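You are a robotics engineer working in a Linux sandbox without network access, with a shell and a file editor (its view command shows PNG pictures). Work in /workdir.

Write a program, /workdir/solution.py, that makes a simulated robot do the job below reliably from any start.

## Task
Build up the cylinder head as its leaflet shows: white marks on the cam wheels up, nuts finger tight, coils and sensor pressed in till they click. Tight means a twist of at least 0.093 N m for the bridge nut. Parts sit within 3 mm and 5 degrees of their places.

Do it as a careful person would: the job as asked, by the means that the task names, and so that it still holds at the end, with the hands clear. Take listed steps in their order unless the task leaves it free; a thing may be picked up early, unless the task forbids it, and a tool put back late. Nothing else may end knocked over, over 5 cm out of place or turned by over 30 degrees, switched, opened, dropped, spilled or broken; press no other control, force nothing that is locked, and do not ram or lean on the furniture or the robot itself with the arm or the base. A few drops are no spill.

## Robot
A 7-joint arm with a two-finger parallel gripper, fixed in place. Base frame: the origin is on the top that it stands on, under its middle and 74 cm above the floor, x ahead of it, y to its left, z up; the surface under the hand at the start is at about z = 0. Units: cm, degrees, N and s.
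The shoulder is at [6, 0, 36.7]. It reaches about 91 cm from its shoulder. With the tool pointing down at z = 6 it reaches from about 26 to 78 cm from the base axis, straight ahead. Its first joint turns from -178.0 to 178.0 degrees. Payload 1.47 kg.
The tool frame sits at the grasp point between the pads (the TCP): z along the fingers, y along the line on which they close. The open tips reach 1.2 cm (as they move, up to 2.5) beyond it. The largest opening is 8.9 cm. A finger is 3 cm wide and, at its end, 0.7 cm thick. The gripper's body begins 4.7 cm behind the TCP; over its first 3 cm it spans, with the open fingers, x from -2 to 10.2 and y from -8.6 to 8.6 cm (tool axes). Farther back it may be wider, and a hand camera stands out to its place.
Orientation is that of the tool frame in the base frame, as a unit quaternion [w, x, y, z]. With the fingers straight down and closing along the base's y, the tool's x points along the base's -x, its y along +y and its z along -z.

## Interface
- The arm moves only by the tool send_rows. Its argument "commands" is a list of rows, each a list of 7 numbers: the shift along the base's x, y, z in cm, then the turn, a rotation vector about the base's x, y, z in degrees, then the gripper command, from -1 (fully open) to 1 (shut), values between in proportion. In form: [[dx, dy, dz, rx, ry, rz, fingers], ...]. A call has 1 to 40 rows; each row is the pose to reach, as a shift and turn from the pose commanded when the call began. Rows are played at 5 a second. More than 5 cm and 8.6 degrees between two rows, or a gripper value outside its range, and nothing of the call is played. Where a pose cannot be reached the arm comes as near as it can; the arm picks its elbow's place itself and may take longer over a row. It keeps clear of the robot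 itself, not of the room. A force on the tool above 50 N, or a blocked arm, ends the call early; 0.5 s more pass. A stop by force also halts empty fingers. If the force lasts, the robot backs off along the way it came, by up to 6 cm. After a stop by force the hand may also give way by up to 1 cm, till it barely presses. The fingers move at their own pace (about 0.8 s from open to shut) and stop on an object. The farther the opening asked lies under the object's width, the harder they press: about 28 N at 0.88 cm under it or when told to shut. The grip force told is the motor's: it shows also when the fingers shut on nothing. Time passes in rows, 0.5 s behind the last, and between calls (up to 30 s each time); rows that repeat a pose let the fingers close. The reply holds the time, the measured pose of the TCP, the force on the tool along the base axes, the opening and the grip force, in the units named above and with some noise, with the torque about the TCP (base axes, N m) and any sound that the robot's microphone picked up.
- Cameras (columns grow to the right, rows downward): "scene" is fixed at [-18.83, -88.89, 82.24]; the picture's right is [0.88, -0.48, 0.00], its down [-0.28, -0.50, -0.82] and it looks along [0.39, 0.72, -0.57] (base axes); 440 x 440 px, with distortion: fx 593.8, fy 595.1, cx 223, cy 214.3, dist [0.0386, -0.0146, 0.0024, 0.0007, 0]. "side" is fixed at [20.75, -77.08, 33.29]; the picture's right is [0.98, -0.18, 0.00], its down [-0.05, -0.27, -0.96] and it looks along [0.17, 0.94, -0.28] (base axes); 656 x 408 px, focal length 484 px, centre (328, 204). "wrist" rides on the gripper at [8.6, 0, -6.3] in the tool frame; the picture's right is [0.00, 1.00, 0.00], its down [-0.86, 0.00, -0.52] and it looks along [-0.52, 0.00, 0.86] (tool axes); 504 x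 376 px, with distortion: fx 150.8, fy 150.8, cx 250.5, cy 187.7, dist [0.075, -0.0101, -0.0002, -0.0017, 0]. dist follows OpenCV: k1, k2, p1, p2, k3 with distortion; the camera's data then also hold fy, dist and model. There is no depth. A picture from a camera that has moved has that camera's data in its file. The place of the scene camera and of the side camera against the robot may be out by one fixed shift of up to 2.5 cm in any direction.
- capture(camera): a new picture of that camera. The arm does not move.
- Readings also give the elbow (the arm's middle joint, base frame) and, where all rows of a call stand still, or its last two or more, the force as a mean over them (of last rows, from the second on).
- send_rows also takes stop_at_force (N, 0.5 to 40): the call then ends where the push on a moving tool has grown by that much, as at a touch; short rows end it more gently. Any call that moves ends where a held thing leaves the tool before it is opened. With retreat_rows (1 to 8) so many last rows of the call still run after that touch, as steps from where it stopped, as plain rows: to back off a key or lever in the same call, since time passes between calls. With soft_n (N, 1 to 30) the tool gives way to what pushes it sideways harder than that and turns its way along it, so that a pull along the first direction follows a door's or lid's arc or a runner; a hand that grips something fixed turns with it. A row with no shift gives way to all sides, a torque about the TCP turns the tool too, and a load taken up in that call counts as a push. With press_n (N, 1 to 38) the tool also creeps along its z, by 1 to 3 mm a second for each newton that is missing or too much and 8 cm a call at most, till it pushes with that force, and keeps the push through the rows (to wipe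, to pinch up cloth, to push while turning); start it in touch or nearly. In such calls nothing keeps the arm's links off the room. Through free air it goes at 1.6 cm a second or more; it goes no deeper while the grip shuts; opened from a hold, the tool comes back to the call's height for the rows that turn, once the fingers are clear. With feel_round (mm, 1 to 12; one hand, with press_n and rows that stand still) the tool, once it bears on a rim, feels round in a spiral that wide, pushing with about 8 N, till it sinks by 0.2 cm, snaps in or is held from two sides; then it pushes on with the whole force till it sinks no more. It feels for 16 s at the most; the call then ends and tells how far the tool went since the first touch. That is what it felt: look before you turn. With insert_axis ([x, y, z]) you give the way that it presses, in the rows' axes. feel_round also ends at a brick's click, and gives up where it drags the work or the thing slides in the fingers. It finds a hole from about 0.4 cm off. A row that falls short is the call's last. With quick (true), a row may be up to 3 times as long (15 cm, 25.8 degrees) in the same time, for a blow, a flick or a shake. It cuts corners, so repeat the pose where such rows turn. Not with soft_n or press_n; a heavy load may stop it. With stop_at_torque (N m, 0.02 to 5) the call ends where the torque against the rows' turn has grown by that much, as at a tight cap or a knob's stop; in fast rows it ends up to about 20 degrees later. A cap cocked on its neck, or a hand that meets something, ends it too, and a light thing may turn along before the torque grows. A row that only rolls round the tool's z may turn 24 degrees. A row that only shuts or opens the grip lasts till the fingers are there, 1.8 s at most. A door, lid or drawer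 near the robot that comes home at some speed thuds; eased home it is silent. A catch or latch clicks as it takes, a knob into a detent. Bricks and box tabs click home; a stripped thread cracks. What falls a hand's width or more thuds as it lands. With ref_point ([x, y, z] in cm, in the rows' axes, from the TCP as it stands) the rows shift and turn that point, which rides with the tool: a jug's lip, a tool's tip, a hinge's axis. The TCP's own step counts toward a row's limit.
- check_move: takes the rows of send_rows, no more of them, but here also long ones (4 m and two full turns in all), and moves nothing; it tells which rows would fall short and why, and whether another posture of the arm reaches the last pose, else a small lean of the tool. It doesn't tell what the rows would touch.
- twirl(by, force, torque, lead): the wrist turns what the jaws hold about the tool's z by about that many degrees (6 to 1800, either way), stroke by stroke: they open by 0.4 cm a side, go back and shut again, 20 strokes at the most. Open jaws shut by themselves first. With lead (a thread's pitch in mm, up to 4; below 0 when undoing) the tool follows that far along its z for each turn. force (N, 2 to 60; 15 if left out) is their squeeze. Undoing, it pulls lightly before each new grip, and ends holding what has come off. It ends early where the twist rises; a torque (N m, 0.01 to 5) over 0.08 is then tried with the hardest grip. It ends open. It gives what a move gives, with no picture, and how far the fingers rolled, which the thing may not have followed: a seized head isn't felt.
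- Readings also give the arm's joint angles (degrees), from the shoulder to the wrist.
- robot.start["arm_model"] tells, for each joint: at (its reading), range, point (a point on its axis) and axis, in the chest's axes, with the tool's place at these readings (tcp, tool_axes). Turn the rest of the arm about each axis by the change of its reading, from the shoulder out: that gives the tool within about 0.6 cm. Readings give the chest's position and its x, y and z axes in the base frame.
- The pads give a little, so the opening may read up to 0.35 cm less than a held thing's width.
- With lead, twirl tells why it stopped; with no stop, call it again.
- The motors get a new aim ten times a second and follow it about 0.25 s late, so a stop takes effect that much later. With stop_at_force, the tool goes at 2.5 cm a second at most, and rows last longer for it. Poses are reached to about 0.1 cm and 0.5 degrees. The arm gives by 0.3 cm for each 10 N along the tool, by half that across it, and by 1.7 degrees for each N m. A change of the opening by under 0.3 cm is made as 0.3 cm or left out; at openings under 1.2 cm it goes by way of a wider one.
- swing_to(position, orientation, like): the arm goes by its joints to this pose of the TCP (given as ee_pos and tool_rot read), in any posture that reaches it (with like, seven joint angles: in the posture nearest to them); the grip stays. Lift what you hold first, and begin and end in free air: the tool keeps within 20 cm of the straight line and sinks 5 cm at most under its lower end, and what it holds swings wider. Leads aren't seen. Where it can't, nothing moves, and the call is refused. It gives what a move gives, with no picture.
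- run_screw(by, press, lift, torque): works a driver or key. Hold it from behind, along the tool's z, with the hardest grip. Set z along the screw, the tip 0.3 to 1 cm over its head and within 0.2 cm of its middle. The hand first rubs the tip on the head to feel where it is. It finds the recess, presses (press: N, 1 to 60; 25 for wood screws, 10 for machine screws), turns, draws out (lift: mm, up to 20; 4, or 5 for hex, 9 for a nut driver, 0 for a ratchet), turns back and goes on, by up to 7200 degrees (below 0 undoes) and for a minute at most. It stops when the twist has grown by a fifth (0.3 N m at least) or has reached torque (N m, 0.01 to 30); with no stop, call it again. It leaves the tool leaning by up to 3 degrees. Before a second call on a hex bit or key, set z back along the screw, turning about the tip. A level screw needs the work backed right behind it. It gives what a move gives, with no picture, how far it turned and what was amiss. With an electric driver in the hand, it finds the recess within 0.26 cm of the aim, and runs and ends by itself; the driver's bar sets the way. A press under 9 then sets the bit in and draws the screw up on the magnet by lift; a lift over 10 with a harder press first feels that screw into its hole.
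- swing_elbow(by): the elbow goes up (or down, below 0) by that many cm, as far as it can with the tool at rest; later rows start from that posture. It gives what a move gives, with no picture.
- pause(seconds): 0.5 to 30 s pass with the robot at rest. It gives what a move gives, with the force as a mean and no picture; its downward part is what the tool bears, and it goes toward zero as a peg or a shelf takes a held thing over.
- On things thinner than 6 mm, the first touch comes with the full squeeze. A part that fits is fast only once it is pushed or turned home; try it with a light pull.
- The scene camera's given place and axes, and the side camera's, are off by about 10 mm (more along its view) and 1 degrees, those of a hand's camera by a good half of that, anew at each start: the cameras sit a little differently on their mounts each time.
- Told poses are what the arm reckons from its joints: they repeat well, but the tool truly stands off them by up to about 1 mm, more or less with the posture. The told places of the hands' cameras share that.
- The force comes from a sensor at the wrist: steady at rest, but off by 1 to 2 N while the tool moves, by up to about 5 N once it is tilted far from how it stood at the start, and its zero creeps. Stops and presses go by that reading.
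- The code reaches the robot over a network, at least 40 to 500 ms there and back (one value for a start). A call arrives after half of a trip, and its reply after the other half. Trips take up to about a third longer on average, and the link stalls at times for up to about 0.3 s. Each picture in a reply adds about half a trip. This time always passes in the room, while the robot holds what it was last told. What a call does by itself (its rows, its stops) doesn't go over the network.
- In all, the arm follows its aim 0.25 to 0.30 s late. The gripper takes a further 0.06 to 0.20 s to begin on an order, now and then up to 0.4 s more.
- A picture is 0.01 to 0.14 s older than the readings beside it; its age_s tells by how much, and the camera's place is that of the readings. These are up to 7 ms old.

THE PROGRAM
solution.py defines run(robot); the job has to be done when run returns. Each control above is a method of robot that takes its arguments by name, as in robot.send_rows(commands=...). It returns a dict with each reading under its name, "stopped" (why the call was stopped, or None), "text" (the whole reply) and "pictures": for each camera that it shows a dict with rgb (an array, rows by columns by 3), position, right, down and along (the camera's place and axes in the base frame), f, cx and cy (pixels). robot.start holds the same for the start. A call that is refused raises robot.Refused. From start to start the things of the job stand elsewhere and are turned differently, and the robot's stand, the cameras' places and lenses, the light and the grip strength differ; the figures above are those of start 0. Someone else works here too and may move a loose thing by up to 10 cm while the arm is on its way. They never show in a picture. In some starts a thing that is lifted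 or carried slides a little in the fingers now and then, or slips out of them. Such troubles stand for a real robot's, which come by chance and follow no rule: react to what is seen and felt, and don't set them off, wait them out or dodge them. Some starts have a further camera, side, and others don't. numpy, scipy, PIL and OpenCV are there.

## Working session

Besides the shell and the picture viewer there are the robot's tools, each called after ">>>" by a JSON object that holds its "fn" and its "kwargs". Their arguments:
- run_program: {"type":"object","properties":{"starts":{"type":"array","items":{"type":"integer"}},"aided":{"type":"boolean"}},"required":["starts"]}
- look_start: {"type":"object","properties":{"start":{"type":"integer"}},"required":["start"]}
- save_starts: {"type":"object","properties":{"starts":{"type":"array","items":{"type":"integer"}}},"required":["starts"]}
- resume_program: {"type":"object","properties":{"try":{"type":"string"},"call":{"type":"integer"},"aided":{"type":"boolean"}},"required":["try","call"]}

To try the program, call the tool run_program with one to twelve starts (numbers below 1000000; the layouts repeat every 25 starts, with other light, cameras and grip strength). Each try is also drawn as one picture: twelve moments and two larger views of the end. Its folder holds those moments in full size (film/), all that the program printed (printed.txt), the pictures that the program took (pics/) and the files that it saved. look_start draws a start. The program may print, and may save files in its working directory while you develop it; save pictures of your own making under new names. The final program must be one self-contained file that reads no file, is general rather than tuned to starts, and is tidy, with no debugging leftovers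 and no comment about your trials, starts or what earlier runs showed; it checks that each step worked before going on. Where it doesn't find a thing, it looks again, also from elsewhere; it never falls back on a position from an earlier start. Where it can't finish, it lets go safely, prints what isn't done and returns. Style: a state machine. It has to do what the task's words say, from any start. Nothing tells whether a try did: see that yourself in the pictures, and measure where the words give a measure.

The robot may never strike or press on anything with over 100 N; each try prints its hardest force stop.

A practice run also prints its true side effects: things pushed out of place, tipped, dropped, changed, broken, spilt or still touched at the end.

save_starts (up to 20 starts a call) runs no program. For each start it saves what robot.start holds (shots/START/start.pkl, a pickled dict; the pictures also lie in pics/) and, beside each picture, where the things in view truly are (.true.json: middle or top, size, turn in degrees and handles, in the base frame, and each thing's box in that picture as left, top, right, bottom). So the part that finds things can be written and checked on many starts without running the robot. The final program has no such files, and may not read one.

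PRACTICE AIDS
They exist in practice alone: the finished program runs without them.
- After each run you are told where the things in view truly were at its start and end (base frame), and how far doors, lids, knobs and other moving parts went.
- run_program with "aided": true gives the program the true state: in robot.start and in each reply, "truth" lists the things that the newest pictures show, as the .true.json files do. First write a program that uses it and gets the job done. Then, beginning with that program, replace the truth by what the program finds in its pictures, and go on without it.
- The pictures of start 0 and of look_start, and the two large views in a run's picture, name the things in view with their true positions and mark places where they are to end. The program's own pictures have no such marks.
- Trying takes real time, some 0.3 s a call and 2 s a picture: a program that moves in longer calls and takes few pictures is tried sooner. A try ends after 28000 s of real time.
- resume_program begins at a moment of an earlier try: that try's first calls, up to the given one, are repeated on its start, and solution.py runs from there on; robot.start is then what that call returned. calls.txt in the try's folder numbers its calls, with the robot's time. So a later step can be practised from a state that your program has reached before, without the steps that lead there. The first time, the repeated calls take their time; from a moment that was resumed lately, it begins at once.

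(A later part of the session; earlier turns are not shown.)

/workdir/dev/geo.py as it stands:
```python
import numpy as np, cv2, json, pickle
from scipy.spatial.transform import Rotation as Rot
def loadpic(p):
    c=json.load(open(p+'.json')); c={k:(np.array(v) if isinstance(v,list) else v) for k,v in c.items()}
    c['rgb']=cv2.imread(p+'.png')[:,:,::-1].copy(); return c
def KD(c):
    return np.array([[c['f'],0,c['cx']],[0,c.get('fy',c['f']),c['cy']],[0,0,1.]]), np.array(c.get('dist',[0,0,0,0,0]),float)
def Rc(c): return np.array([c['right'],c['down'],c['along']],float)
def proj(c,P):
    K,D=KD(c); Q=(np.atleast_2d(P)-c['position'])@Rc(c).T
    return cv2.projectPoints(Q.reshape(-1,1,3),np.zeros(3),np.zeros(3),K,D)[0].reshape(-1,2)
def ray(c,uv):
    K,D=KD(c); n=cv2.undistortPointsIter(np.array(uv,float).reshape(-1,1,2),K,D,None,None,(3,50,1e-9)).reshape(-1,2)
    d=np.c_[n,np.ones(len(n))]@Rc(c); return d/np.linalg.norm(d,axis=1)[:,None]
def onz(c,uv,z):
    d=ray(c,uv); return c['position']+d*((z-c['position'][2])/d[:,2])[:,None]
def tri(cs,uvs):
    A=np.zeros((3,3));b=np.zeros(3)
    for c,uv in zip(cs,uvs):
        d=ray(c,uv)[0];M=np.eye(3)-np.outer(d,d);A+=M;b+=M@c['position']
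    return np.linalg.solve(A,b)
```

```bash
cd /workdir && cat > dev/xlib.py <<'E'
import numpy as np, pickle, os
from scipy.spatial.transform import Rotation as Rot
def q2R(q): return Rot.from_quat([q[1],q[2],q[3],q[0]]).as_matrix()
def R2q(R):
    q=Rot.from_matrix(R).as_quat(); return [float(q[3]),float(q[0]),float(q[1]),float(q[2])]
def rot(ax,deg): 
    ax=np.array(ax,float); return Rot.from_rotvec(ax/np.linalg.norm(ax)*np.radians(deg)).as_matrix()
DOWN=np.diag([-1.,1,-1])
def down(yaw=0,pitch=0): return rot([0,0,1],yaw)@rot([0,1,0],-pitch)@DOWN
class X:
    def __init__(s,robot):
        s.r=robot; s.g=-1; s.last=robot.start; s.n=0
    @property
    def p(s): return np.array(s.last['ee_pos'],float)
    @property
    def R(s): return q2R(s.last['tool_rot'])
    def go(s,p=None,R=None,g=None,step=4.,astep=8.,hold=1,**kw):
        p=s.p if p is None else np.array(p,float); R=s.R if R is None else R
        if g is not None: s.g=g
        d=p-s.p; w=np.degrees(Rot.from_matrix(R@s.R.T).as_rotvec())
        n=int(max(1,np.ceil(np.linalg.norm(d)/step),np.ceil(np.linalg.norm(w)/astep)))
        rows=[[*map(float,d*(i+1)/n),*map(float,w*(i+1)/n),s.g] for i in range(n)]
        rows+= [rows[-1]]*hold
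        s.last=s.r.send_rows(commands=rows,**kw)
        s.show('go'); return s.last
    def show(s,tag):
        l=s.last
        print(tag,l['time_s'],l['ee_pos'],l['tool_rot'],'F',l['ft_force'],'T',l['torque'],'gap',l['finger_gap'],l['grip_force'],l['joint angles'],l['stopped'],list(l.get('pictures',{})))
    def snap(s,name,cam='wrist'):
        r=s.r.capture(camera=cam); 
        pickle.dump(r,open(f'{name}.pkl','wb')); return r
E
cat > dev/e1.py <<'E'
def run(robot):
    import os,sys
    print(os.getcwd(), os.listdir('.'), sys.version, os.path.exists('/workdir/dev'), os.cpu_count())
    x=X(robot)
    print(x.go([38,17,34])['text'])
    n=np.array([-0.866,0,0.5]); u=np.array([0.5,0,0.866])
    R=down(0,40)
    k=0
    for h,ys in [(22,(29,19,9,2)),(13,(2,9,19,29)),(6,(26,7))]:
        for y in ys:
            c=np.array([44.6,y,0])+u*(h+2)+n*13.5
            Rr=R if h>10 else down(0,25)
            p=c-Rr@np.array([8.6,0,-6.3])
            x.go(p,Rr,stop_at_force=10); r=x.snap(f'leaf{k}'); k+=1
    print(r['text'], r.keys())
    x.go([36,17,30],down())
    for i,(p,yaw) in enumerate([([36,18,22],0),([36,18,16],0),([33,28,16],0),([33,8,16],0),([28,26,17],90),([28,10,17],-90),([38,57,18],0),([26,45,18],0),([22,45,25],0),([42,-12,25],0),([42,-25,20],0)]):
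        x.go([p[0],p[1],max(x.p[2],p[2])],down(yaw)); x.go(p); r=x.snap(f'top{i}')
        print(r.get('truth'))
E
cat dev/xlib.py dev/e1.py > solution.py
```

```text
(no output)
```

>>> {"fn": "run_program", "kwargs": {"starts": [0], "aided": true}}

```text
start 0: the program ran to its end; ended at 109 s after 55 calls; force stops 0; side effects: none; picture: runs/003_start0/film.png
truly, at the start (base frame, cm): cylinder head middle [28.0, 18.3, 6.3], turned -90.0 degrees; bucket tappet middle [42.9, 1.4, 1.3], turned 63.0 degrees; bucket tappet middle [27.8, -31.1, 1.3], turned 45.0 degrees; bucket tappet middle [21.5, -22.0, 2.3], turned 42.0 degrees; bucket tappet middle [34.5, -15.9, 1.3], turned -17.0 degrees; bucket tappet middle [33.8, -4.0, 1.3], turned -166.0 degrees; bucket tappet middle [29.0, 1.7, 1.3], turned 43.0 degrees; bucket tappet middle [22.1, -32.4, 1.3], turned -42.0 degrees; bucket tappet middle [56.7, -5.3, 1.3], turned 19.0 degrees; inlet camshaft middle [30.6, 57.1, 4.0], turned -81.0 degrees; exhaust camshaft middle [39.6, 58.6, 4.0], turned -81.0 degrees; bearing bridge middle [16.1, 50.4, 1.1], turned 133.0 degrees; bearing bridge middle [15.5, 38.2, 1.1], turned -67.0 degrees; bridge nut middle [44.3, 19.4, 0.7], turned -124.0 degrees; bridge nut middle [50.5, -16.6, 0.7], turned -129.0 degrees; bridge nut middle [51.7, -6.0, 0.7], turned -33.0 degrees
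truly, at the end (base frame, cm): cylinder head middle [28.0, 18.3, 6.3], turned -90.0 degrees; bucket tappet middle [42.9, 1.4, 1.3], turned 63.0 degrees; bucket tappet middle [27.8, -31.1, 1.3], turned 45.0 degrees; bucket tappet middle [21.5, -22.0, 2.3], turned 42.0 degrees; bucket tappet middle [34.5, -15.9, 1.3], turned -17.0 degrees; bucket tappet middle [33.8, -4.0, 1.3], turned -166.0 degrees; bucket tappet middle [29.0, 1.7, 1.3], turned 43.0 degrees; bucket tappet middle [22.1, -32.4, 1.3], turned -42.0 degrees; bucket tappet middle [56.7, -5.3, 1.3], turned 19.0 degrees; inlet camshaft middle [30.6, 57.1, 4.0], turned -81.0 degrees; exhaust camshaft middle [39.6, 58.6, 4.0], turned -81.0 degrees; bearing bridge middle [16.1, 50.4, 1.1], turned 133.0 degrees; bearing bridge middle [15.5, 38.2, 1.1], turned -67.0 degrees; bridge nut middle [44.3, 19.4, 0.7], turned -124.0 degrees; bridge nut middle [50.5, -16.6, 0.7], turned -129.0 degrees; bridge nut middle [51.7, -6.0, 0.7], turned -33.0 degrees
 -33.0, 'tilt': 0, 'foot_top_z': [0.0, 1.3]}]
go 107.4 [41.95, -25.02, 24.92] [0.0, -0.001, 1.0, 0.002] F [0.4, -0.1, 0.3] T [0.02, 0.06, 0.01] gap 8.88 0.1 [61.6, -50.7, -83.5, 126.4, -53.6, 72.2, -175.7] None []
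go 108.8 [42.02, -24.88, 20.11] [0.0, -0.001, 1.0, 0.001] F [0.3, -0.2, 0.6] T [0.03, 0.04, 0.0] gap 8.88 0.0 [64.7, -51.8, -90.9, 128.9, -58.8, 66.4, -173.5] None []
[{'name': 'cylinder head', 'centre': [28.0, 18.3, 6.3], 'size': [25.4, 19.2, 12.5], 'yaw': -90.0, 'tilt': 0, 'foot_top_z': [0.0, 12.5]}, {'name': 'bucket tappet', 'centre': [42.9, 1.4, 1.3], 'size': [2.8, 2.8, 2.6], 'yaw': 63.0, 'tilt': 0, 'foot_top_z': [0.0, 2.6]}, {'name': 'bucket tappet', 'centre': [27.8, -31.1, 1.3], 'size': [2.8, 2.8, 2.6], 'yaw': 45.0, 'tilt': 0, 'foot_top_z': [0.0, 2.6]}, {'name': 'bucket tappet', 'centre': [21.5, -22.0, 2.3], 'size': [2.8, 2.8, 2.6], 'yaw': 42.0, 'tilt': 0, 'foot_top_z': [1.0, 3.6]}, {'name': 'bucket tappet', 'centre': [34.5, -15.9, 1.3], 'size': [2.8, 2.8, 2.6], 'yaw': -17.0, 'tilt': 0, 'foot_top_z': [0.0, 2.6]}, {'name': 'bucket tappet', 'centre': [33.8, -4.0, 1.3], 'size': [2.8, 2.8, 2.6], 'yaw': -166.0, 'tilt': 0, 'foot_top_z': [0.0, 2.6]}, {'name': 'bucket tappet', 'centre': [29.0, 1.7, 1.3], 'size': [2.8, 2.8, 2.6], 'yaw': 43.0, 'tilt': 0, 'foot_top_z': [0.0, 2.6]}, {'name': 'bucket tappet', 'centre': [22.1, -32.4, 1.3], 'size': [2.8, 2.8, 2.6], 'yaw': -42.0, 'tilt': 0, 'foot_top_z': [0.0, 2.6]}, {'name': 'bucket tappet', 'centre': [56.7, -5.3, 1.3], 'size': [2.8, 2.8, 2.6], 'yaw': 19.0, 'tilt': 0, 'foot_top_z': [0.0, 2.6]}, {'name': 'inlet camshaft', 'centre': [30.6, 57.1, 4.0], 'size': [25.6, 6.3, 6.3], 'yaw': -81.0, 'tilt': 1, 'foot_top_z': [0.8, 7.2]}, {'name': 'exhaust camshaft', 'centre': [39.6, 58.6, 4.0], 'size': [25.6, 6.3, 6.3], 'yaw': -81.0, 'tilt': 1, 'foot_top_z': [0.8, 7.2]}, {'name': 'bearing bridge', 'centre': [16.1, 50.4, 1.1], 'size': [2.0, 15.2, 2.1], 'yaw': 133.0, 'tilt': 0, 'foot_top_z': [0.0, 2.1]}, {'name': 'bearing bridge', 'centre': [15.5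, 38.2, 1.1], 'size': [2.0, 15.2, 2.1], 'yaw': -67.0, 'tilt': 0, 'foot_top_z': [0.0, 2.1]}, {'name': 'bridge nut', 'centre': [44.3, 19.4, 0.7], 'size': [1.6, 1.6, 1.3], 'yaw': -124.0, 'tilt': 0, 'foot_top_z': [0.0, 1.3]}, {'name': 'bridge nut', 'centre': [50.5, -16.6, 0.7], 'size': [1.6, 1.6, 1.3], 'yaw': -129.0, 'tilt': 0, 'foot_top_z': [0.0, 1.3]}, {'name': 'bridge nut', 'centre': [51.7, -6.0, 0.7], 'size': [1.6, 1.6, 1.3], 'yaw': -33.0, 'tilt': 0, 'foot_top_z': [0.0, 1.3]}]
```

```bash
cd /workdir; ls runs/003_start0 runs/003_start0/pics | head -80 | tr '\n' ' '; grep -v "^\[{" runs/003_start0/printed.txt | head -60 | cut -c1-220; head -8 runs/003_start0/calls.txt | cut -c1-200
```

```text
runs/003_start0: calls.txt film film.png leaf0.pkl leaf1.pkl leaf2.pkl leaf3.pkl leaf4.pkl leaf5.pkl leaf6.pkl leaf7.pkl leaf8.pkl leaf9.pkl pics printed.txt solution.py top0.pkl top1.pkl top10.pkl top2.pkl top3.pkl top4.pkl top5.pkl top6.pkl top7.pkl top8.pkl top9.pkl  runs/003_start0/pics: 000_scene.json 000_scene.png 000_side.json 000_side.png 000_wrist.json 000_wrist.png 004_wrist.json 004_wrist.png 007_wrist.json 007_wrist.png 010_wrist.json 010_wrist.png 012_wrist.json 012_wrist.png 015_wrist.json 015_wrist.png 017_wrist.json 017_wrist.png 020_wrist.json 020_wrist.png 023_wrist.json 023_wrist.png 026_wrist.json 026_wrist.png 029_wrist.json 029_wrist.png 034_wrist.json 034_wrist.png 037_wrist.json 037_wrist.png 041_wrist.json 041_wrist.png 044_wrist.json 044_wrist.png 048_wrist.json 048_wrist.png 052_wrist.json 052_wrist.png 056_wrist.json 056_wrist.png 059_wrist.json 059_wrist.png 063_wrist.json 063_wrist.png 067_wrist.json 067_wrist.png 070_wrist.json 070_wrist.png /workdir/runs/003_start0 ['.link', 'solution.py', 'printed.txt', 'pics'] 3.13.15 (main, Aug  5 2026, 12:25:43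) [GCC 15.3.0] True 2
go 1.1 [38.02, 17.02, 34.02] [0.0, 0.0, 1.0, 0.0] F [0.1, 0.4, 0.2] T [-0.05, 0.01, 0.0] gap 8.88 0.2 [68.7, -26.6, -35.6, 135.3, -16.4, 67.7, -137.5] None []
time_s: 1.1
ee_pos: [38.02, 17.02, 34.02]
tool_rot: [0.0, 0.0, 1.0, 0.0]
ft_force: [0.1, 0.4, 0.2]
torque: [-0.05, 0.01, 0.0]
finger_gap: 8.88
grip_force: 0.2
joint angles: [68.7, -26.6, -35.6, 135.3, -16.4, 67.7, -137.5]
elbow: [5.51, -9.8, 64.8]
joints allow a turn about the tool's z of: [330.0, -80.0]
chest position: [0.01, -0.01, 36.67]
chest axes: [[1.0, 0.0, 0.0], [0.0, 1.0, 0.0], [0.0, 0.0, 1.0]]
go 10.9 [55.52, 29.01, 28.22] [0.341, 0.003, 0.94, 0.001] F [-0.5, 0.2, 0.4] T [-0.02, -0.03, -0.03] gap 8.88 0.0 [65.8, 9.9, -34.4, 126.2, -54.5, 18.8, -97.9] None []
go 16.2 [55.56, 19.01, 28.24] [0.341, -0.002, 0.94, 0.002] F [-0.3, 0.2, 0.3] T [-0.01, 0.0, -0.03] gap 8.88 0.0 [58.9, 0.8, -39.9, 136.0, -66.4, 12.4, -99.2] None []
go 21.6 [55.54, 8.96, 28.23] [0.345, -0.002, 0.938, 0.0] F [-0.4, 0.0, 0.7] T [0.01, 0.03, -0.01] gap 8.88 0.0 [49.9, -4.6, -46.3, 141.4, -75.4, 5.0, -104.2] None []
go 25.7 [55.52, 1.96, 28.17] [0.34, 0.004, 0.94, -0.002] F [-0.4, 0.4, 0.4] T [-0.03, -0.01, -0.04] gap 8.88 0.1 [51.6, -7.0, -58.6, 143.9, -70.5, 0.7, -118.2] None []
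go 30.6 [51.11, 2.09, 20.53] [0.341, -0.001, 0.94, -0.001] F [-0.1, 0.0, 0.6] T [0.01, 0.04, -0.01] gap 8.88 0.1 [9.4, 3.7, -8.7, 136.5, -166.9, 0.1, -12.3] None []
go 34.7 [51.06, 8.93, 20.4] [0.341, -0.001, 0.94, -0.001] F [-0.2, -0.1, 0.2] T [0.02, 0.0, 0.01] gap 8.88 0.0 [19.9, 3.4, -13.8, 139.9, -131.0, 4.4, -43.7] None []
go 40.2 [51.01, 19.09, 20.46] [0.346, 0.0, 0.938, 0.001] F [0.0, 0.0, 0.6] T [0.0, 0.06, 0.01] gap 8.88 0.0 [28.7, 6.0, -7.5, 138.8, -103.9, 13.3, -58.8] None []
go 45.4 [51.04, 28.99, 20.46] [0.341, -0.001, 0.94, -0.001] F [-0.4, 0.0, 0.5] T [0.01, 0.0, -0.01] gap 8.88 0.1 [35.3, 12.9, -0.4, 130.5, -84.2, 21.6, -68.1] None []
go 50.9 [47.37, 25.98, 11.65] [0.217, -0.001, 0.976, 0.001] F [-0.2, 0.0, 0.4] T [0.02, -0.01, 0.0] gap 8.88 0.0 [29.5, 21.0, 0.3, 133.4, -74.6, 12.6, -78.5] None []
go 59.8 [47.43, 6.95, 11.53] [0.218, -0.001, 0.976, 0.001] F [0.0, 0.1, 0.2] T [0.01, 0.01, 0.01] gap 8.88 0.0 [6.0, 16.4, -4.8, 137.9, -125.3, -0.9, -52.9] None []
taken dict_keys(['stopped', 'text', 'taken', 'truth', 'pictures'])
go 63.0 [35.92, 17.02, 30.06] [-0.003, 0.002, 1.0, -0.002] F [0.0, 0.0, 0.0] T [0.01, 0.0, -0.01] gap 8.88 0.2 [33.7, -22.5, -3.8, 143.5, -1.7, 59.4, -148.7] None []
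go 64.3 [36.07, 18.03, 30.02] [-0.001, -0.002, 1.0, 0.002] F [-0.1, -0.3, -0.2] T [0.06, -0.03, 0.0] gap 8.88 0.1 [34.4, -21.5, -3.3, 142.7, -1.2, 58.7, -148.4] None []
go 65.9 [35.96, 17.98, 21.99] [-0.001, -0.002, 1.0, 0.002] F [-0.1, -0.4, 0.1] T [0.07, -0.01, 0.0] gap 8.88 0.0 [34.6, -13.5, -3.8, 150.4, -1.0, 43.0, -148.6] None []
go 67.4 [35.99, 17.97, 22.02] [0.003, 0.003, 1.0, 0.0] F [0.1, 0.1, 0.1] T [0.0, 0.01, 0.0] gap 8.88 0.1 [34.4, -13.6, -3.4, 150.6, -1.5, 42.7, -147.5] None []
go 68.8 [36.07, 17.99, 15.98] [0.002, 0.003, 1.0, -0.001] F [0.2, -0.1, 0.0] T [0.01, 0.04, 0.0] gap 8.88 0.0 [34.5, -3.6, -3.6, 153.2, -0.9, 30.3, -148.1] None []
go 70.6 [32.91, 28.06, 15.99] [-0.002, -0.002, 1.0, 0.0] F [0.0, -0.4, 0.1] T [0.08, 0.0, 0.01] gap 8.88 0.1 [41.4, 2.9, 4.7, 145.3, -0.2, 32.0, -133.9] None []
go 71.8 [33.12, 27.96, 15.98] [-0.002, -0.001, 1.0, 0.0] F [0.2, -0.4, 0.2] T [0.08, 0.04, 0.0] gap 8.88 0.1 [41.2, 3.0, 4.5, 145.2, -0.1, 32.0, -134.2] None []
go 74.1 [32.93, 7.99, 16.02] [0.003, -0.001, 1.0, 0.001] F [0.1, -0.2, 0.2] T [0.04, 0.03, 0.0] gap 8.88 0.1 [25.8, -17.5, -10.7, 166.7, -6.3, 30.4, -159.2] None []
go 75.3 [32.93, 8.0, 16.01] [0.003, -0.001, 1.0, 0.0] F [0.2, -0.3, 0.3] T [0.06, 0.03, 0.0] gap 8.88 0.1 [25.7, -17.5, -10.7, 166.7, -6.4, 30.4, -159.1] None []
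go 79.0 [28.13, 26.06, 16.97] [-0.002, -0.706, 0.708, -0.001] F [-0.1, -0.5, 0.3] T [0.08, -0.03, 0.01] gap 8.88 0.2 [131.0, -49.7, -83.8, 149.0, -61.9, 59.5, -175.5] None []
go 80.2 [27.98, 26.0, 16.98] [-0.001, -0.706, 0.708, -0.001] F [0.1, -0.3, 0.2] T [0.06, 0.0, 0.01] gap 8.88 0.0 [130.8, -49.6, -83.5, 149.3, -61.8, 59.4, -175.3] None []
go 86.1 [27.96, 9.95, 17.02] [0.0, 0.707, 0.707, -0.001] F [0.2, -0.2, 0.1] T [0.04, 0.03, 0.0] gap 8.88 0.1 [66.8, -41.9, -53.4, 170.4, -46.0, 48.2, -33.6] None []
go 87.3 [27.96, 9.96, 17.03] [0.0, 0.706, 0.708, -0.001] F [0.3, -0.1, 0.0] T [0.04, 0.04, 0.0] gap 8.88 0.1 [66.8, -41.9, -53.4, 170.4, -46.0, 48.2, -33.6] None []
go 91.6 [38.01, 57.07, 17.94] [-0.004, -0.001, 1.0, 0.001] F [0.0, -0.4, 0.0] T [0.07, 0.0, 0.02] gap 8.88 0.1 [74.0, 47.0, -19.7, 75.3, 16.9, 60.7, -128.3] None []
go 92.8 [38.04, 57.04, 17.99] [-0.003, 0.0, 1.0, 0.002] F [0.0, -0.3, 0.2] T [0.05, 0.0, 0.01] gap 8.88 0.0 [74.0, 46.9, -19.8, 75.4, 16.9, 60.5, -128.3] None []
go 95.1 [25.92, 44.88, 18.06] [0.001, 0.001, 1.0, -0.001] F [0.3, -0.3, -0.1] T [0.05, 0.05, 0.01] gap 8.88 0.0 [88.8, 17.4, -23.3, 122.6, 10.0, 41.8, -120.9] None []
go 96.4 [26.07, 45.07, 18.04] [0.001, 0.001, 1.0, -0.001] F [0.2, -0.4, 0.0] T [0.07, 0.04, 0.01] gap 8.88 0.1 [88.6, 17.8, -23.2, 122.1, 10.2, 41.9, -121.1] None []
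go 98.3 [21.96, 44.95, 24.99] [0.001, 0.001, 1.0, -0.001] F [0.2, -0.2, 0.1] T [0.04, 0.02, 0.0] gap 8.88 0.0 [92.2, 7.2, -22.2, 122.3, 3.3, 51.2, -111.9] None []
go 99.4 [22.03, 45.05, 24.97] [0.001, 0.001, 1.0, -0.001] F [0.2, -0.3, -0.1] T [0.04, 0.03, 0.0] gap 8.88 0.1 [92.1, 7.5, -22.2, 122.0, 3.4, 51.2, -112.0] None []
go 104.0 [42.02, -12.02, 24.98] [0.0, 0.0, 1.0, 0.002] F [0.4, -0.2, 0.0] T [0.03, 0.08, 0.01] gap 8.88 0.0 [57.5, -36.5, -71.2, 139.7, -40.0, 60.7, -167.2] None []
go 105.2 [42.02, -12.02, 24.97] [0.0, -0.001, 1.0, 0.001] F [0.3, -0.2, 0.0] T [0.03, 0.05, 0.01] gap 8.88 0.0 [57.4, -36.5, -71.2, 139.8, -40.1, 60.6, -167.2] None []
go 107.4 [41.95, -25.02, 24.92] [0.0, -0.001, 1.0, 0.002] F [0.4, -0.1, 0.3] T [0.02, 0.06, 0.01] gap 8.88 0.1 [61.6, -50.7, -83.5, 126.4, -53.6, 72.2, -175.7] None []
go 108.8 [42.02, -24.88, 20.11] [0.0, -0.001, 1.0, 0.001] F [0.3, -0.2, 0.6] T [0.03, 0.04, 0.0] gap 8.88 0.0 [64.7, -51.8, -90.9, 128.9, -58.8, 66.4, -173.5] None []
1 1.1 s send_rows
2 10.9 s send_rows
3 11.2 s capture
4 16.2 s send_rows
5 16.5 s capture
6 21.6 s send_rows
7 21.9 s capture
8 25.7 s send_rows
```

```bash
cd /workdir; cat >> dev/geo.py <<'E'
from PIL import Image, ImageDraw
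def pk(p,cam='wrist'): return pickle.load(open(p+'.pkl','rb'))['pictures'][cam]
def sheet(ims,cols,path,scale=1,labels=None):
    ims=[cv2.resize(i,None,fx=scale,fy=scale,interpolation=cv2.INTER_CUBIC) if scale!=1 else i for i in ims]
    h=max(i.shape[0] for i in ims);w=max(i.shape[1] for i in ims);rows=-(-len(ims)//cols)
    W=np.zeros((rows*h,cols*w,3),np.uint8)
    for k,i in enumerate(ims):
        if i.ndim==2: i=np.dstack([i]*3)
        i=np.ascontiguousarray(i).copy()
        if labels is not None: cv2.putText(i,str(labels[k]),(3,14),0,0.5,(255,0,0),1)
        W[k//cols*h:k//cols*h+i.shape[0],k%cols*w:k%cols*w+i.shape[1]]=i
    Image.fromarray(W).save(path)
def rectify(c,o,u,v,w,h,res):
    a,b=np.meshgrid(np.arange(int(w/res))*res,np.arange(int(h/res))*res)
    P=np.array(o)+a[...,None]*np.array(u)+b[...,None]*np.array(v)
    uv=proj(c,P.reshape(-1,3)).reshape(*a.shape,2).astype(np.float32)
    return cv2.remap(c['rgb'],uv[...,0],uv[...,1],cv2.INTER_CUBIC)
E
python3 - <<'E'
import sys; sys.path.insert(0,'/workdir/dev')
from geo import *
ims=[pk(f'runs/003_start0/leaf{k}')['rgb'][60:300,130:380][::-1,::-1] for k in [0,1,2,3,7,6,5,4]]
sheet(ims,4,'v/a.png',2)
ims=[pk(f'runs/003_start0/leaf{k}')['rgb'][60:300,100:400][::-1,::-1] for k in [8,9]]
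sheet(ims,2,'v/b.png',3)
E
```

```text
(no output)
```

View /workdir/v/a.png

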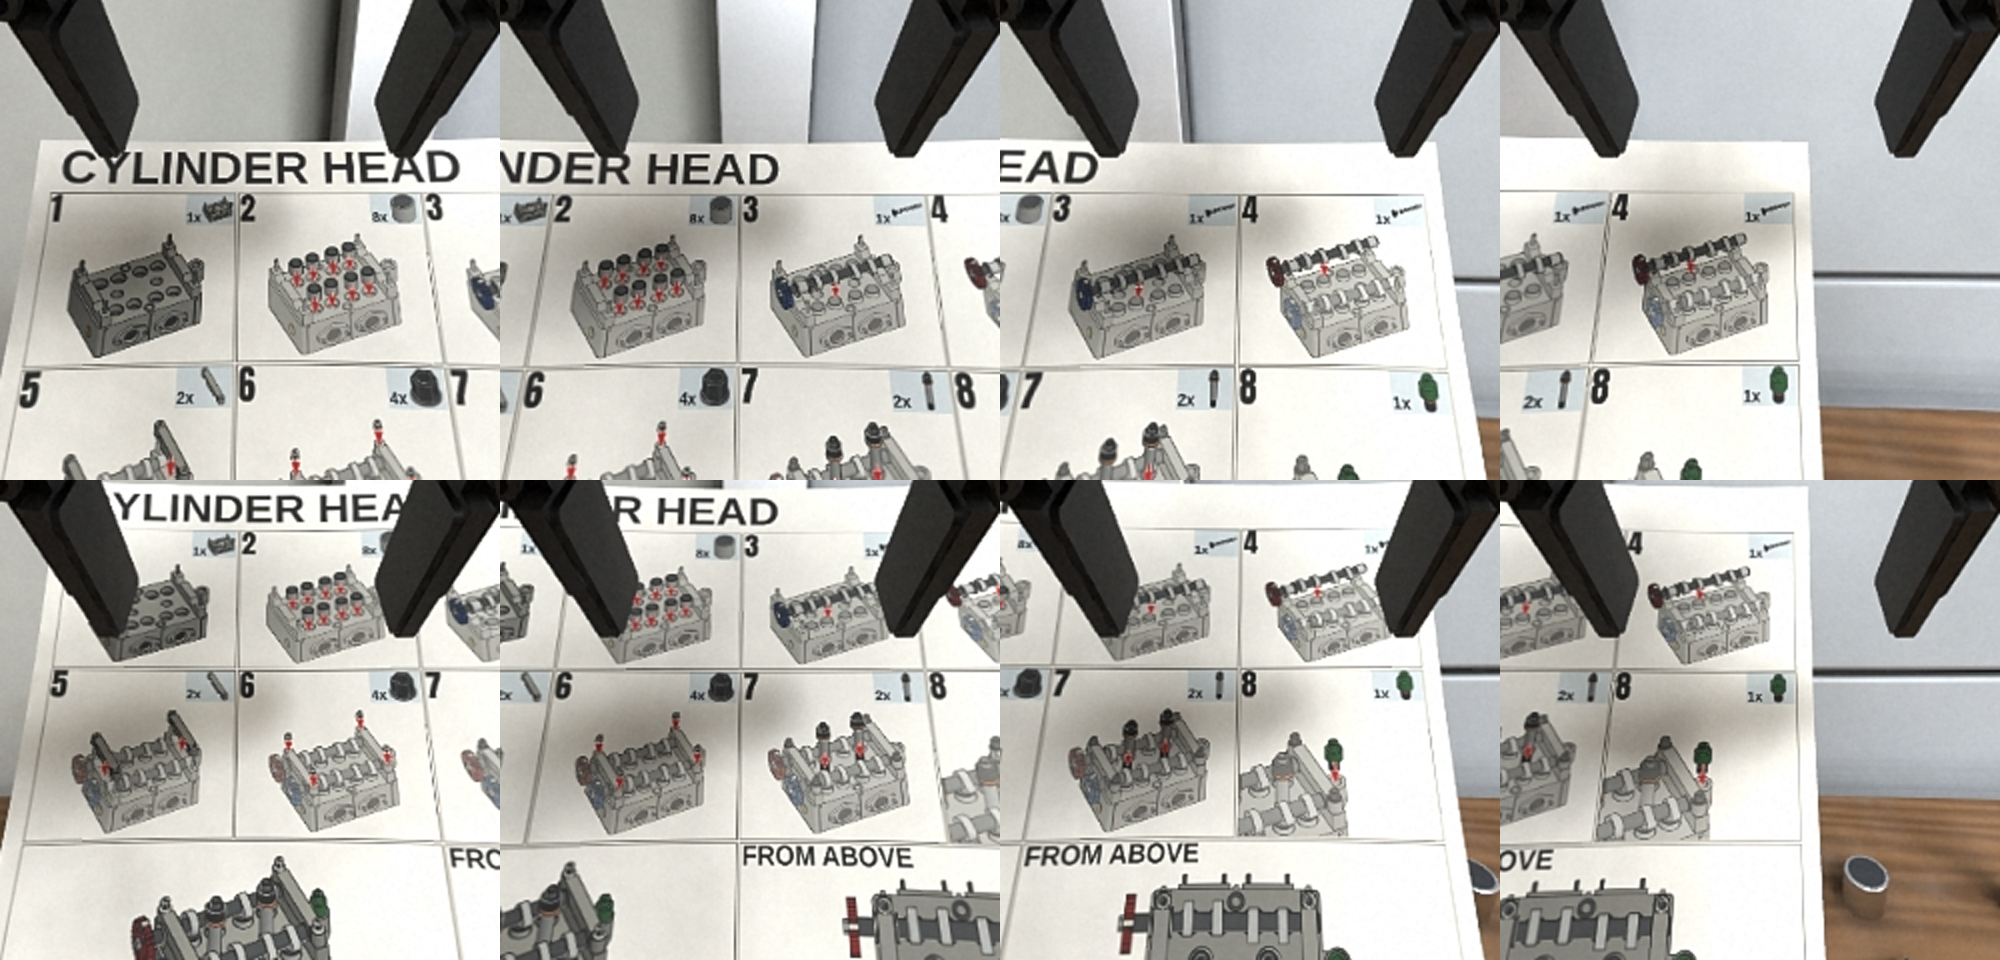

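View /workdir/v/b.png

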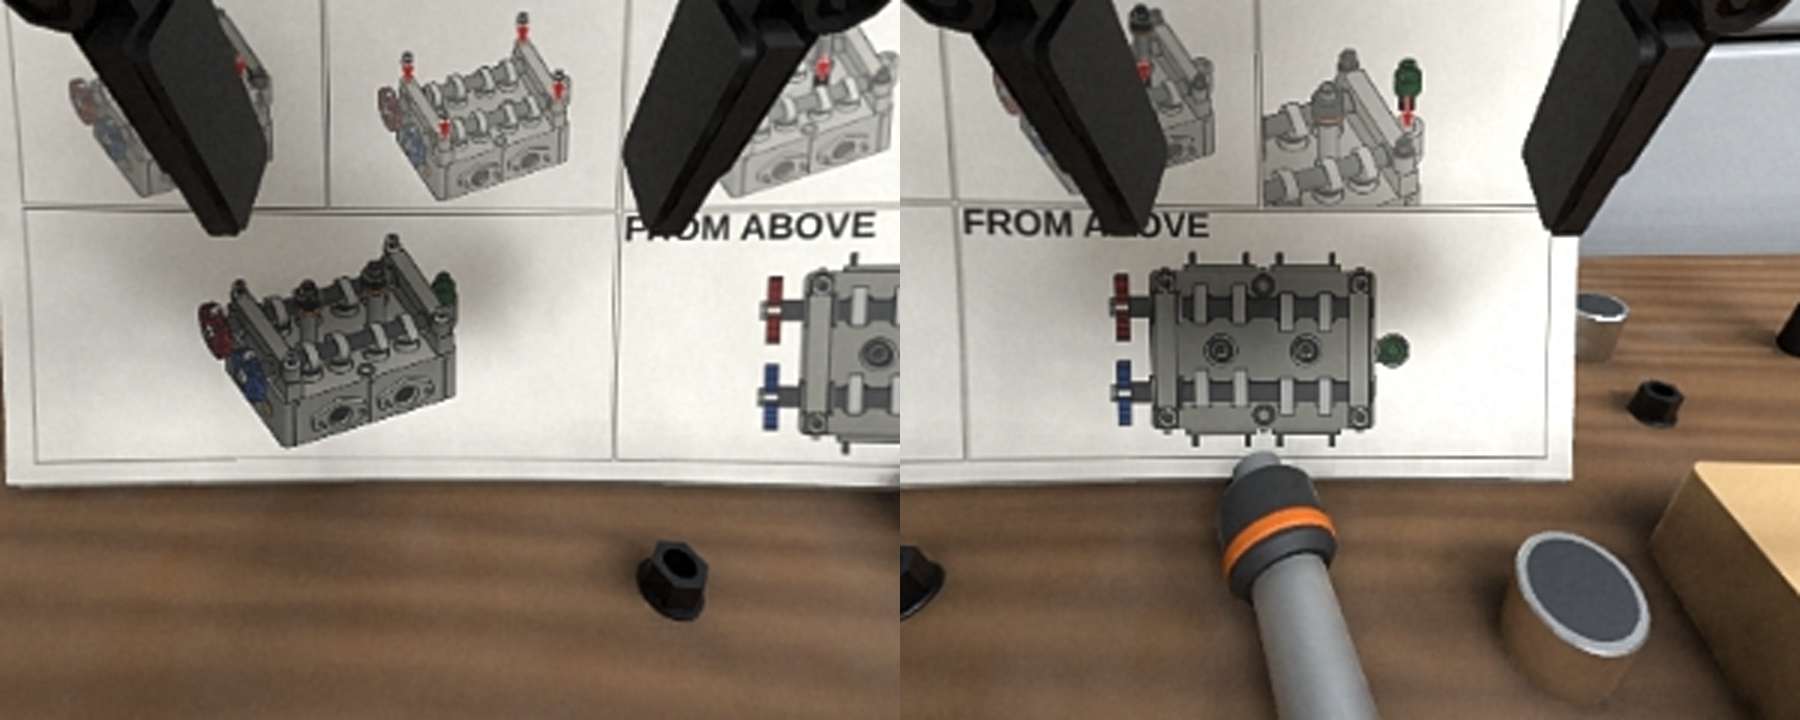

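```bash
cd /workdir; python3 - <<'E'
import sys; sys.path.insert(0,'/workdir/dev')
from geo import *
ims=[pk(f'runs/003_start0/top{k}')['rgb'][:290] for k in [1,3,4,5,6,7]]
sheet(ims,2,'v/a.png',2)
E
```

```text
(no output)
```

View /workdir/v/a.png

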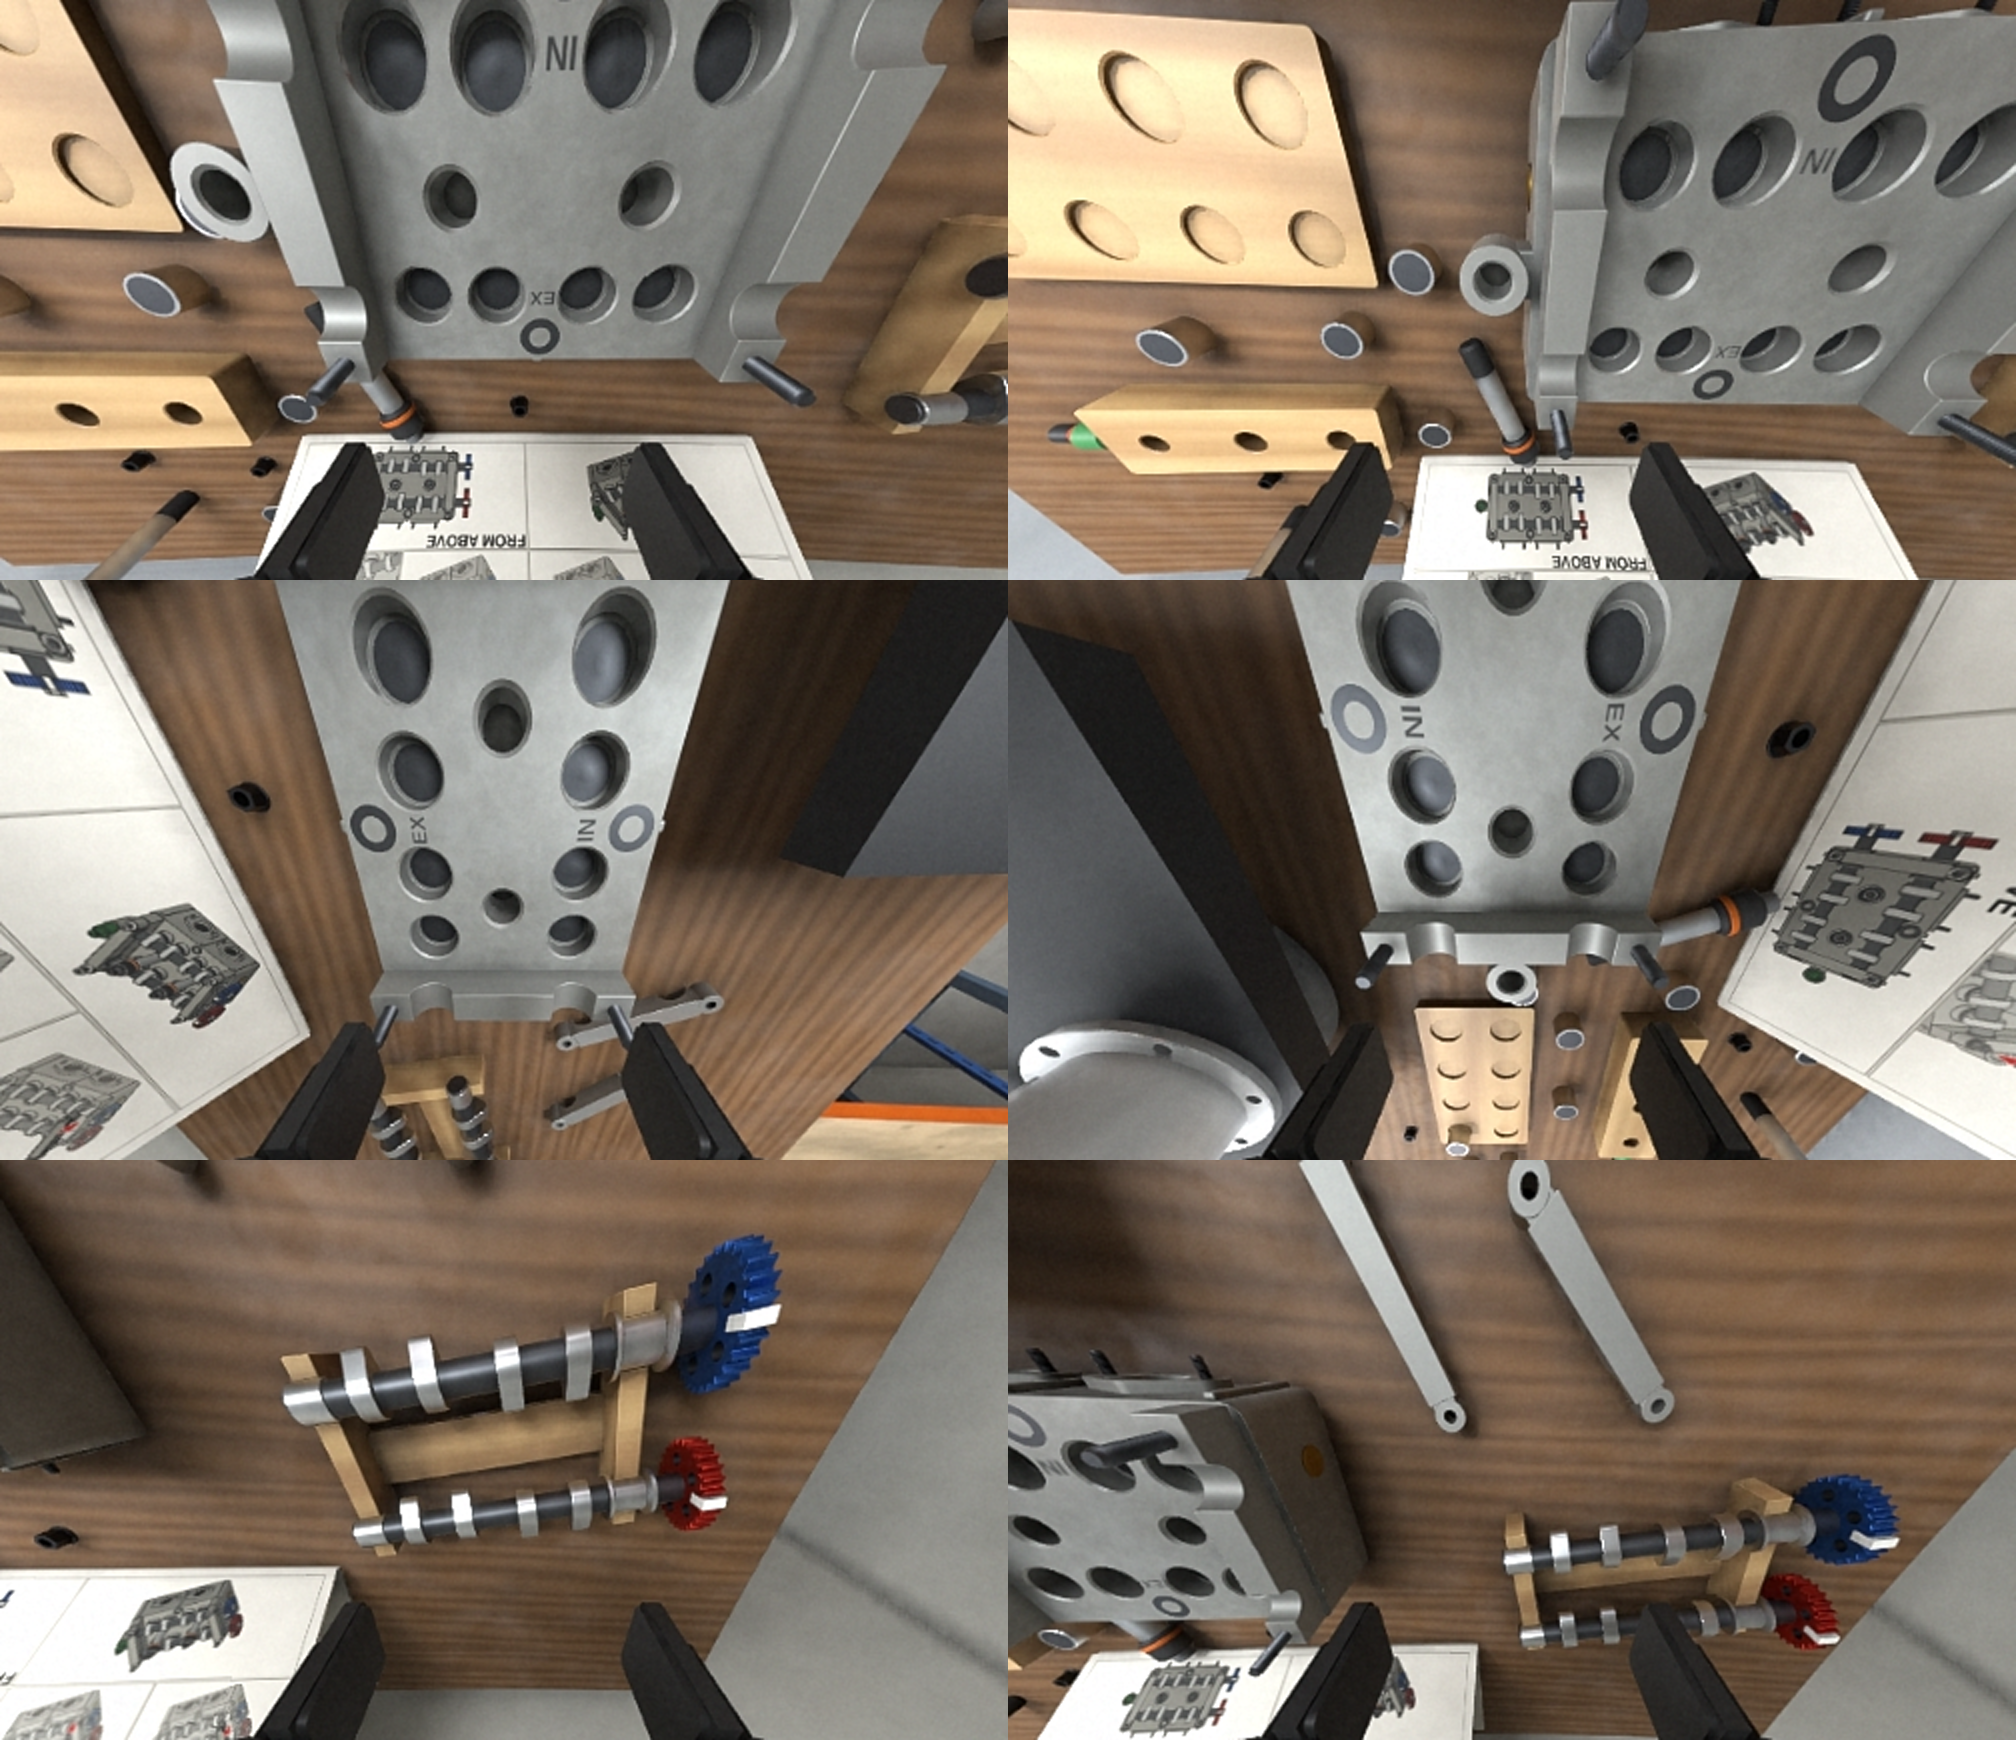

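```bash
cd /workdir; python3 - <<'E'
import sys; sys.path.insert(0,'/workdir/dev')
from geo import *
import glob
np.set_printoptions(precision=3,suppress=True,linewidth=200)
for i in [0,1,2,10]:
    d=pickle.load(open(f'shots/{i}/start.pkl','rb')); m=d['arm_model']
    at=np.radians(m['at']);P=np.array(m['point']);A=np.array(m['axis']);A/=np.linalg.norm(A,axis=1)[:,None]
    tcp=np.array(m['tcp']);TA=np.array(m['tool_axes'])
    # undo to zero
    P=P.copy();A=A.copy()
    for j in range(7):
        R=Rot.from_rotvec(-A[j]*at[j]).as_matrix()
        for k in range(j+1,7): P[k]=P[j]+R@(P[k]-P[j]);A[k]=R@A[k]
        tcp=P[j]+R@(tcp-P[j]);TA=TA@R.T
    print(i,d['chest position'],d['chest axes']);print(np.c_[P,A]) if i==0 else None;print(tcp,TA.ravel())
for i in range(25):
    T=json.load(open(f'shots/{i}/pics/000_side.true.json'))['things']+json.load(open(f'shots/{i}/pics/000_scene.true.json'))['things']+json.load(open(f'shots/{i}/pics/000_wrist.true.json'))['things']
    S={(t['name'],tuple(t['centre'])):t for t in T}
    print(i,' | '.join(f"{t['name'][:3]} {t['centre']} y{t['yaw']:.0f} t{t['tilt']}" for k,t in sorted(S.items()) if 'cam' in t['name'] or 'bearing' in t['name'] or t['tilt']>1))
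E
```

```text
0 [0.01, -0.01, 36.67] [[1.0, 0.0, 0.0], [0.0, 1.0, 0.0], [0.0, 0.0, 1.0]]
[[ 6.     0.     0.     0.     0.     1.   ]
 [ 6.     0.     0.    -0.     1.     0.   ]
 [ 5.995 -0.001 29.302 -0.     0.     1.   ]
 [11.247  0.003 29.301  0.     1.    -0.   ]
 [ 3.496  0.01  63.55  -0.     0.     1.   ]
 [ 3.496  0.01  63.55  -0.     1.    -0.   ]
 [-4.107  0.011 73.251 -0.     0.     1.   ]]
[-4.106  0.017 88.231] [-1.  0. -0. -0. -1.  0. -0.  0.  1.]
1 [0.01, -0.0, 36.69] [[1.0, 0.0004, 0.0], [-0.0004, 1.0, 0.0], [0.0, 0.0, 1.0]]
[-4.098 -0.012 88.226] [-1. -0.  0.  0. -1. -0.  0. -0.  1.]
2 [0.0, 0.02, 36.7] [[1.0, 0.0, 0.0], [0.0, 1.0, 0.0], [0.0, 0.0, 1.0]]
[-4.08   0.009 88.238] [-1. -0.  0.  0. -1.  0.  0.  0.  1.]
10 [-0.0, 0.0, 36.7] [[1.0, -0.0002, 0.0], [0.0002, 1.0, 0.0], [0.0, 0.0, 1.0]]
[-4.071 -0.    88.239] [-1.  0.  0. -0. -1.  0.  0.  0.  1.]
0 bea [15.5, 38.2, 1.1] y-67 t0 | bea [16.1, 50.4, 1.1] y133 t0 | exh [39.6, 58.6, 4.0] y-81 t1 | inl [30.6, 57.1, 4.0] y-81 t1
1 bea [7.1, 37.1, 1.1] y-59 t0 | bea [8.0, 25.5, 1.1] y-94 t0 | exh [40.2, 38.8, 4.0] y-76 t1 | inl [31.3, 36.7, 4.0] y-76 t1
2 bea [17.8, 11.8, 1.1] y124 t0 | bea [20.3, 47.4, 1.1] y55 t0 | exh [10.5, 39.2, 4.0] y-29 t1 | inl [6.0, 31.1, 4.0] y-29 t1
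3 bea [1.2, 44.3, 1.1] y-78 t0 | bea [20.8, 38.1, 1.1] y91 t0 | exh [42.8, 48.0, 4.0] y-90 t1 | inl [33.6, 48.0, 4.0] y-90 t1
4 bea [6.9, 41.5, 1.1] y-104 t0 | bea [27.8, 38.7, 1.1] y9 t0 | exh [55.2, 57.1, 2.3] y59 t5 | inl [36.4, 50.4, 4.0] y-90 t1
5 bea [13.9, 73.1, 1.1] y59 t0 | bea [17.0, 53.4, 1.1] y-136 t0 | exh [42.8, 68.2, 4.0] y-83 t1 | inl [29.8, 60.6, 2.3] y88 t16
6 bea [18.5, 46.5, 1.1] y150 t0 | bea [32.8, 25.5, 1.1] y95 t0 | exh [53.6, 48.0, 2.2] y96 t5 | inl [10.2, 30.0, 2.3] y4 t5
7 bea [5.9, 45.7, 1.1] y97 t0 | bea [14.1, 38.5, 1.1] y111 t0 | exh [42.0, 53.6, 2.9] y-171 t2 | inl [14.4, 54.6, 2.3] y-8 t5
8 bea [11.7, 49.2, 1.1] y17 t0 | bea [20.6, 31.5, 1.1] y131 t0 | exh [53.7, 49.7, 2.3] y106 t5 | inl [33.5, 37.1, 4.0] y-87 t1
9 bea [2.5, 59.2, 1.1] y-52 t0 | bea [22.4, 58.7, 1.1] y-15 t0 | exh [49.4, 58.6, 2.8] y-160 t9 | inl [19.4, 41.7, 2.3] y-178 t5
10 bea [33.0, 39.0, 1.1] y123 t0 | bea [54.0, 55.1, 1.1] y-32 t0 | exh [81.9, 28.4, 4.0] y-135 t1 | inl [70.1, 41.1, 2.3] y45 t5
11 bea [9.4, 36.8, 1.1] y-30 t0 | bea [25.1, 24.3, 1.1] y-90 t0 | exh [38.2, 42.1, 4.0] y-104 t1 | inl [29.2, 44.3, 4.0] y-104 t1
12 bea [12.3, 52.1, 1.1] y-18 t0 | bea [24.2, 74.5, 1.1] y-175 t0 | exh [43.3, 66.5, 4.0] y-106 t1 | inl [34.5, 69.1, 4.0] y-106 t1
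13 bea [14.9, 33.4, 1.1] y-153 t0 | bea [16.2, 12.1, 1.1] y-154 t0 | exh [42.8, 23.0, 4.0] y-90 t1 | inl [33.6, 23.0, 4.0] y-90 t1
14 bea [5.9, 52.0, 1.1] y-77 t0 | bea [17.5, 65.3, 1.1] y-14 t0 | exh [41.3, 62.8, 4.0] y-91 t1 | inl [32.1, 62.9, 4.0] y-91 t1
15 bea [11.7, 38.8, 1.1] y-169 t0 | bea [26.8, 40.1, 1.1] y2 t0 | exh [45.5, 45.9, 4.0] y-94 t1 | inl [36.4, 46.5, 4.0] y-94 t1
16 bea [2.7, 32.0, 1.1] y-137 t0 | bea [21.9, 40.0, 1.1] y8 t0 | exh [47.0, 42.5, 2.4] y2 t6 | inl [31.1, 51.9, 2.2] y-85 t7
17 bea [8.9, 38.9, 1.1] y-93 t0 | bea [15.7, 25.2, 1.1] y-94 t0 | exh [41.5, 47.9, 4.0] y-85 t1 | inl [32.3, 47.1, 4.0] y-85 t1
18 bea [4.8, 23.0, 1.1] y-95 t0 | bea [16.1, 43.8, 1.1] y-155 t0 | exh [56.3, 47.1, 2.3] y95 t5 | inl [33.4, 40.5, 4.0] y-90 t1
19 bea [12.7, 48.2, 1.1] y-87 t0 | bea [15.2, 57.2, 1.1] y59 t0 | exh [46.1, 66.3, 4.0] y-100 t1 | inl [13.1, 71.2, 2.3] y11 t7
20 bea [4.7, 52.5, 1.1] y-18 t0 | bea [30.5, 36.6, 1.1] y-106 t0 | exh [53.7, 57.1, 2.3] y72 t5 | inl [30.8, 58.6, 4.0] y-102 t1
21 bea [7.6, 35.3, 1.1] y-137 t0 | bea [15.3, 59.4, 1.1] y26 t0 | exh [53.7, 58.5, 2.3] y-73 t6 | inl [31.8, 54.1, 4.0] y-103 t1
22 bea [44.2, 20.3, 1.1] y33 t0 | bea [55.8, 26.9, 1.1] y-51 t0 | exh [75.9, 14.9, 4.0] y-119 t1 | inl [67.8, 19.3, 4.0] y-119 t1
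23 bea [11.9, 34.3, 1.1] y144 t0 | bea [22.1, 40.5, 1.1] y0 t0 | exh [52.0, 48.4, 2.3] y71 t5 | inl [31.7, 42.9, 4.0] y-99 t1
24 bea [3.9, 27.4, 1.1] y166 t0 | bea [12.8, 50.2, 1.1] y-74 t0 | exh [51.1, 63.1, 2.2] y140 t5 | inl [20.5, 58.1, 2.3] y0 t5
```

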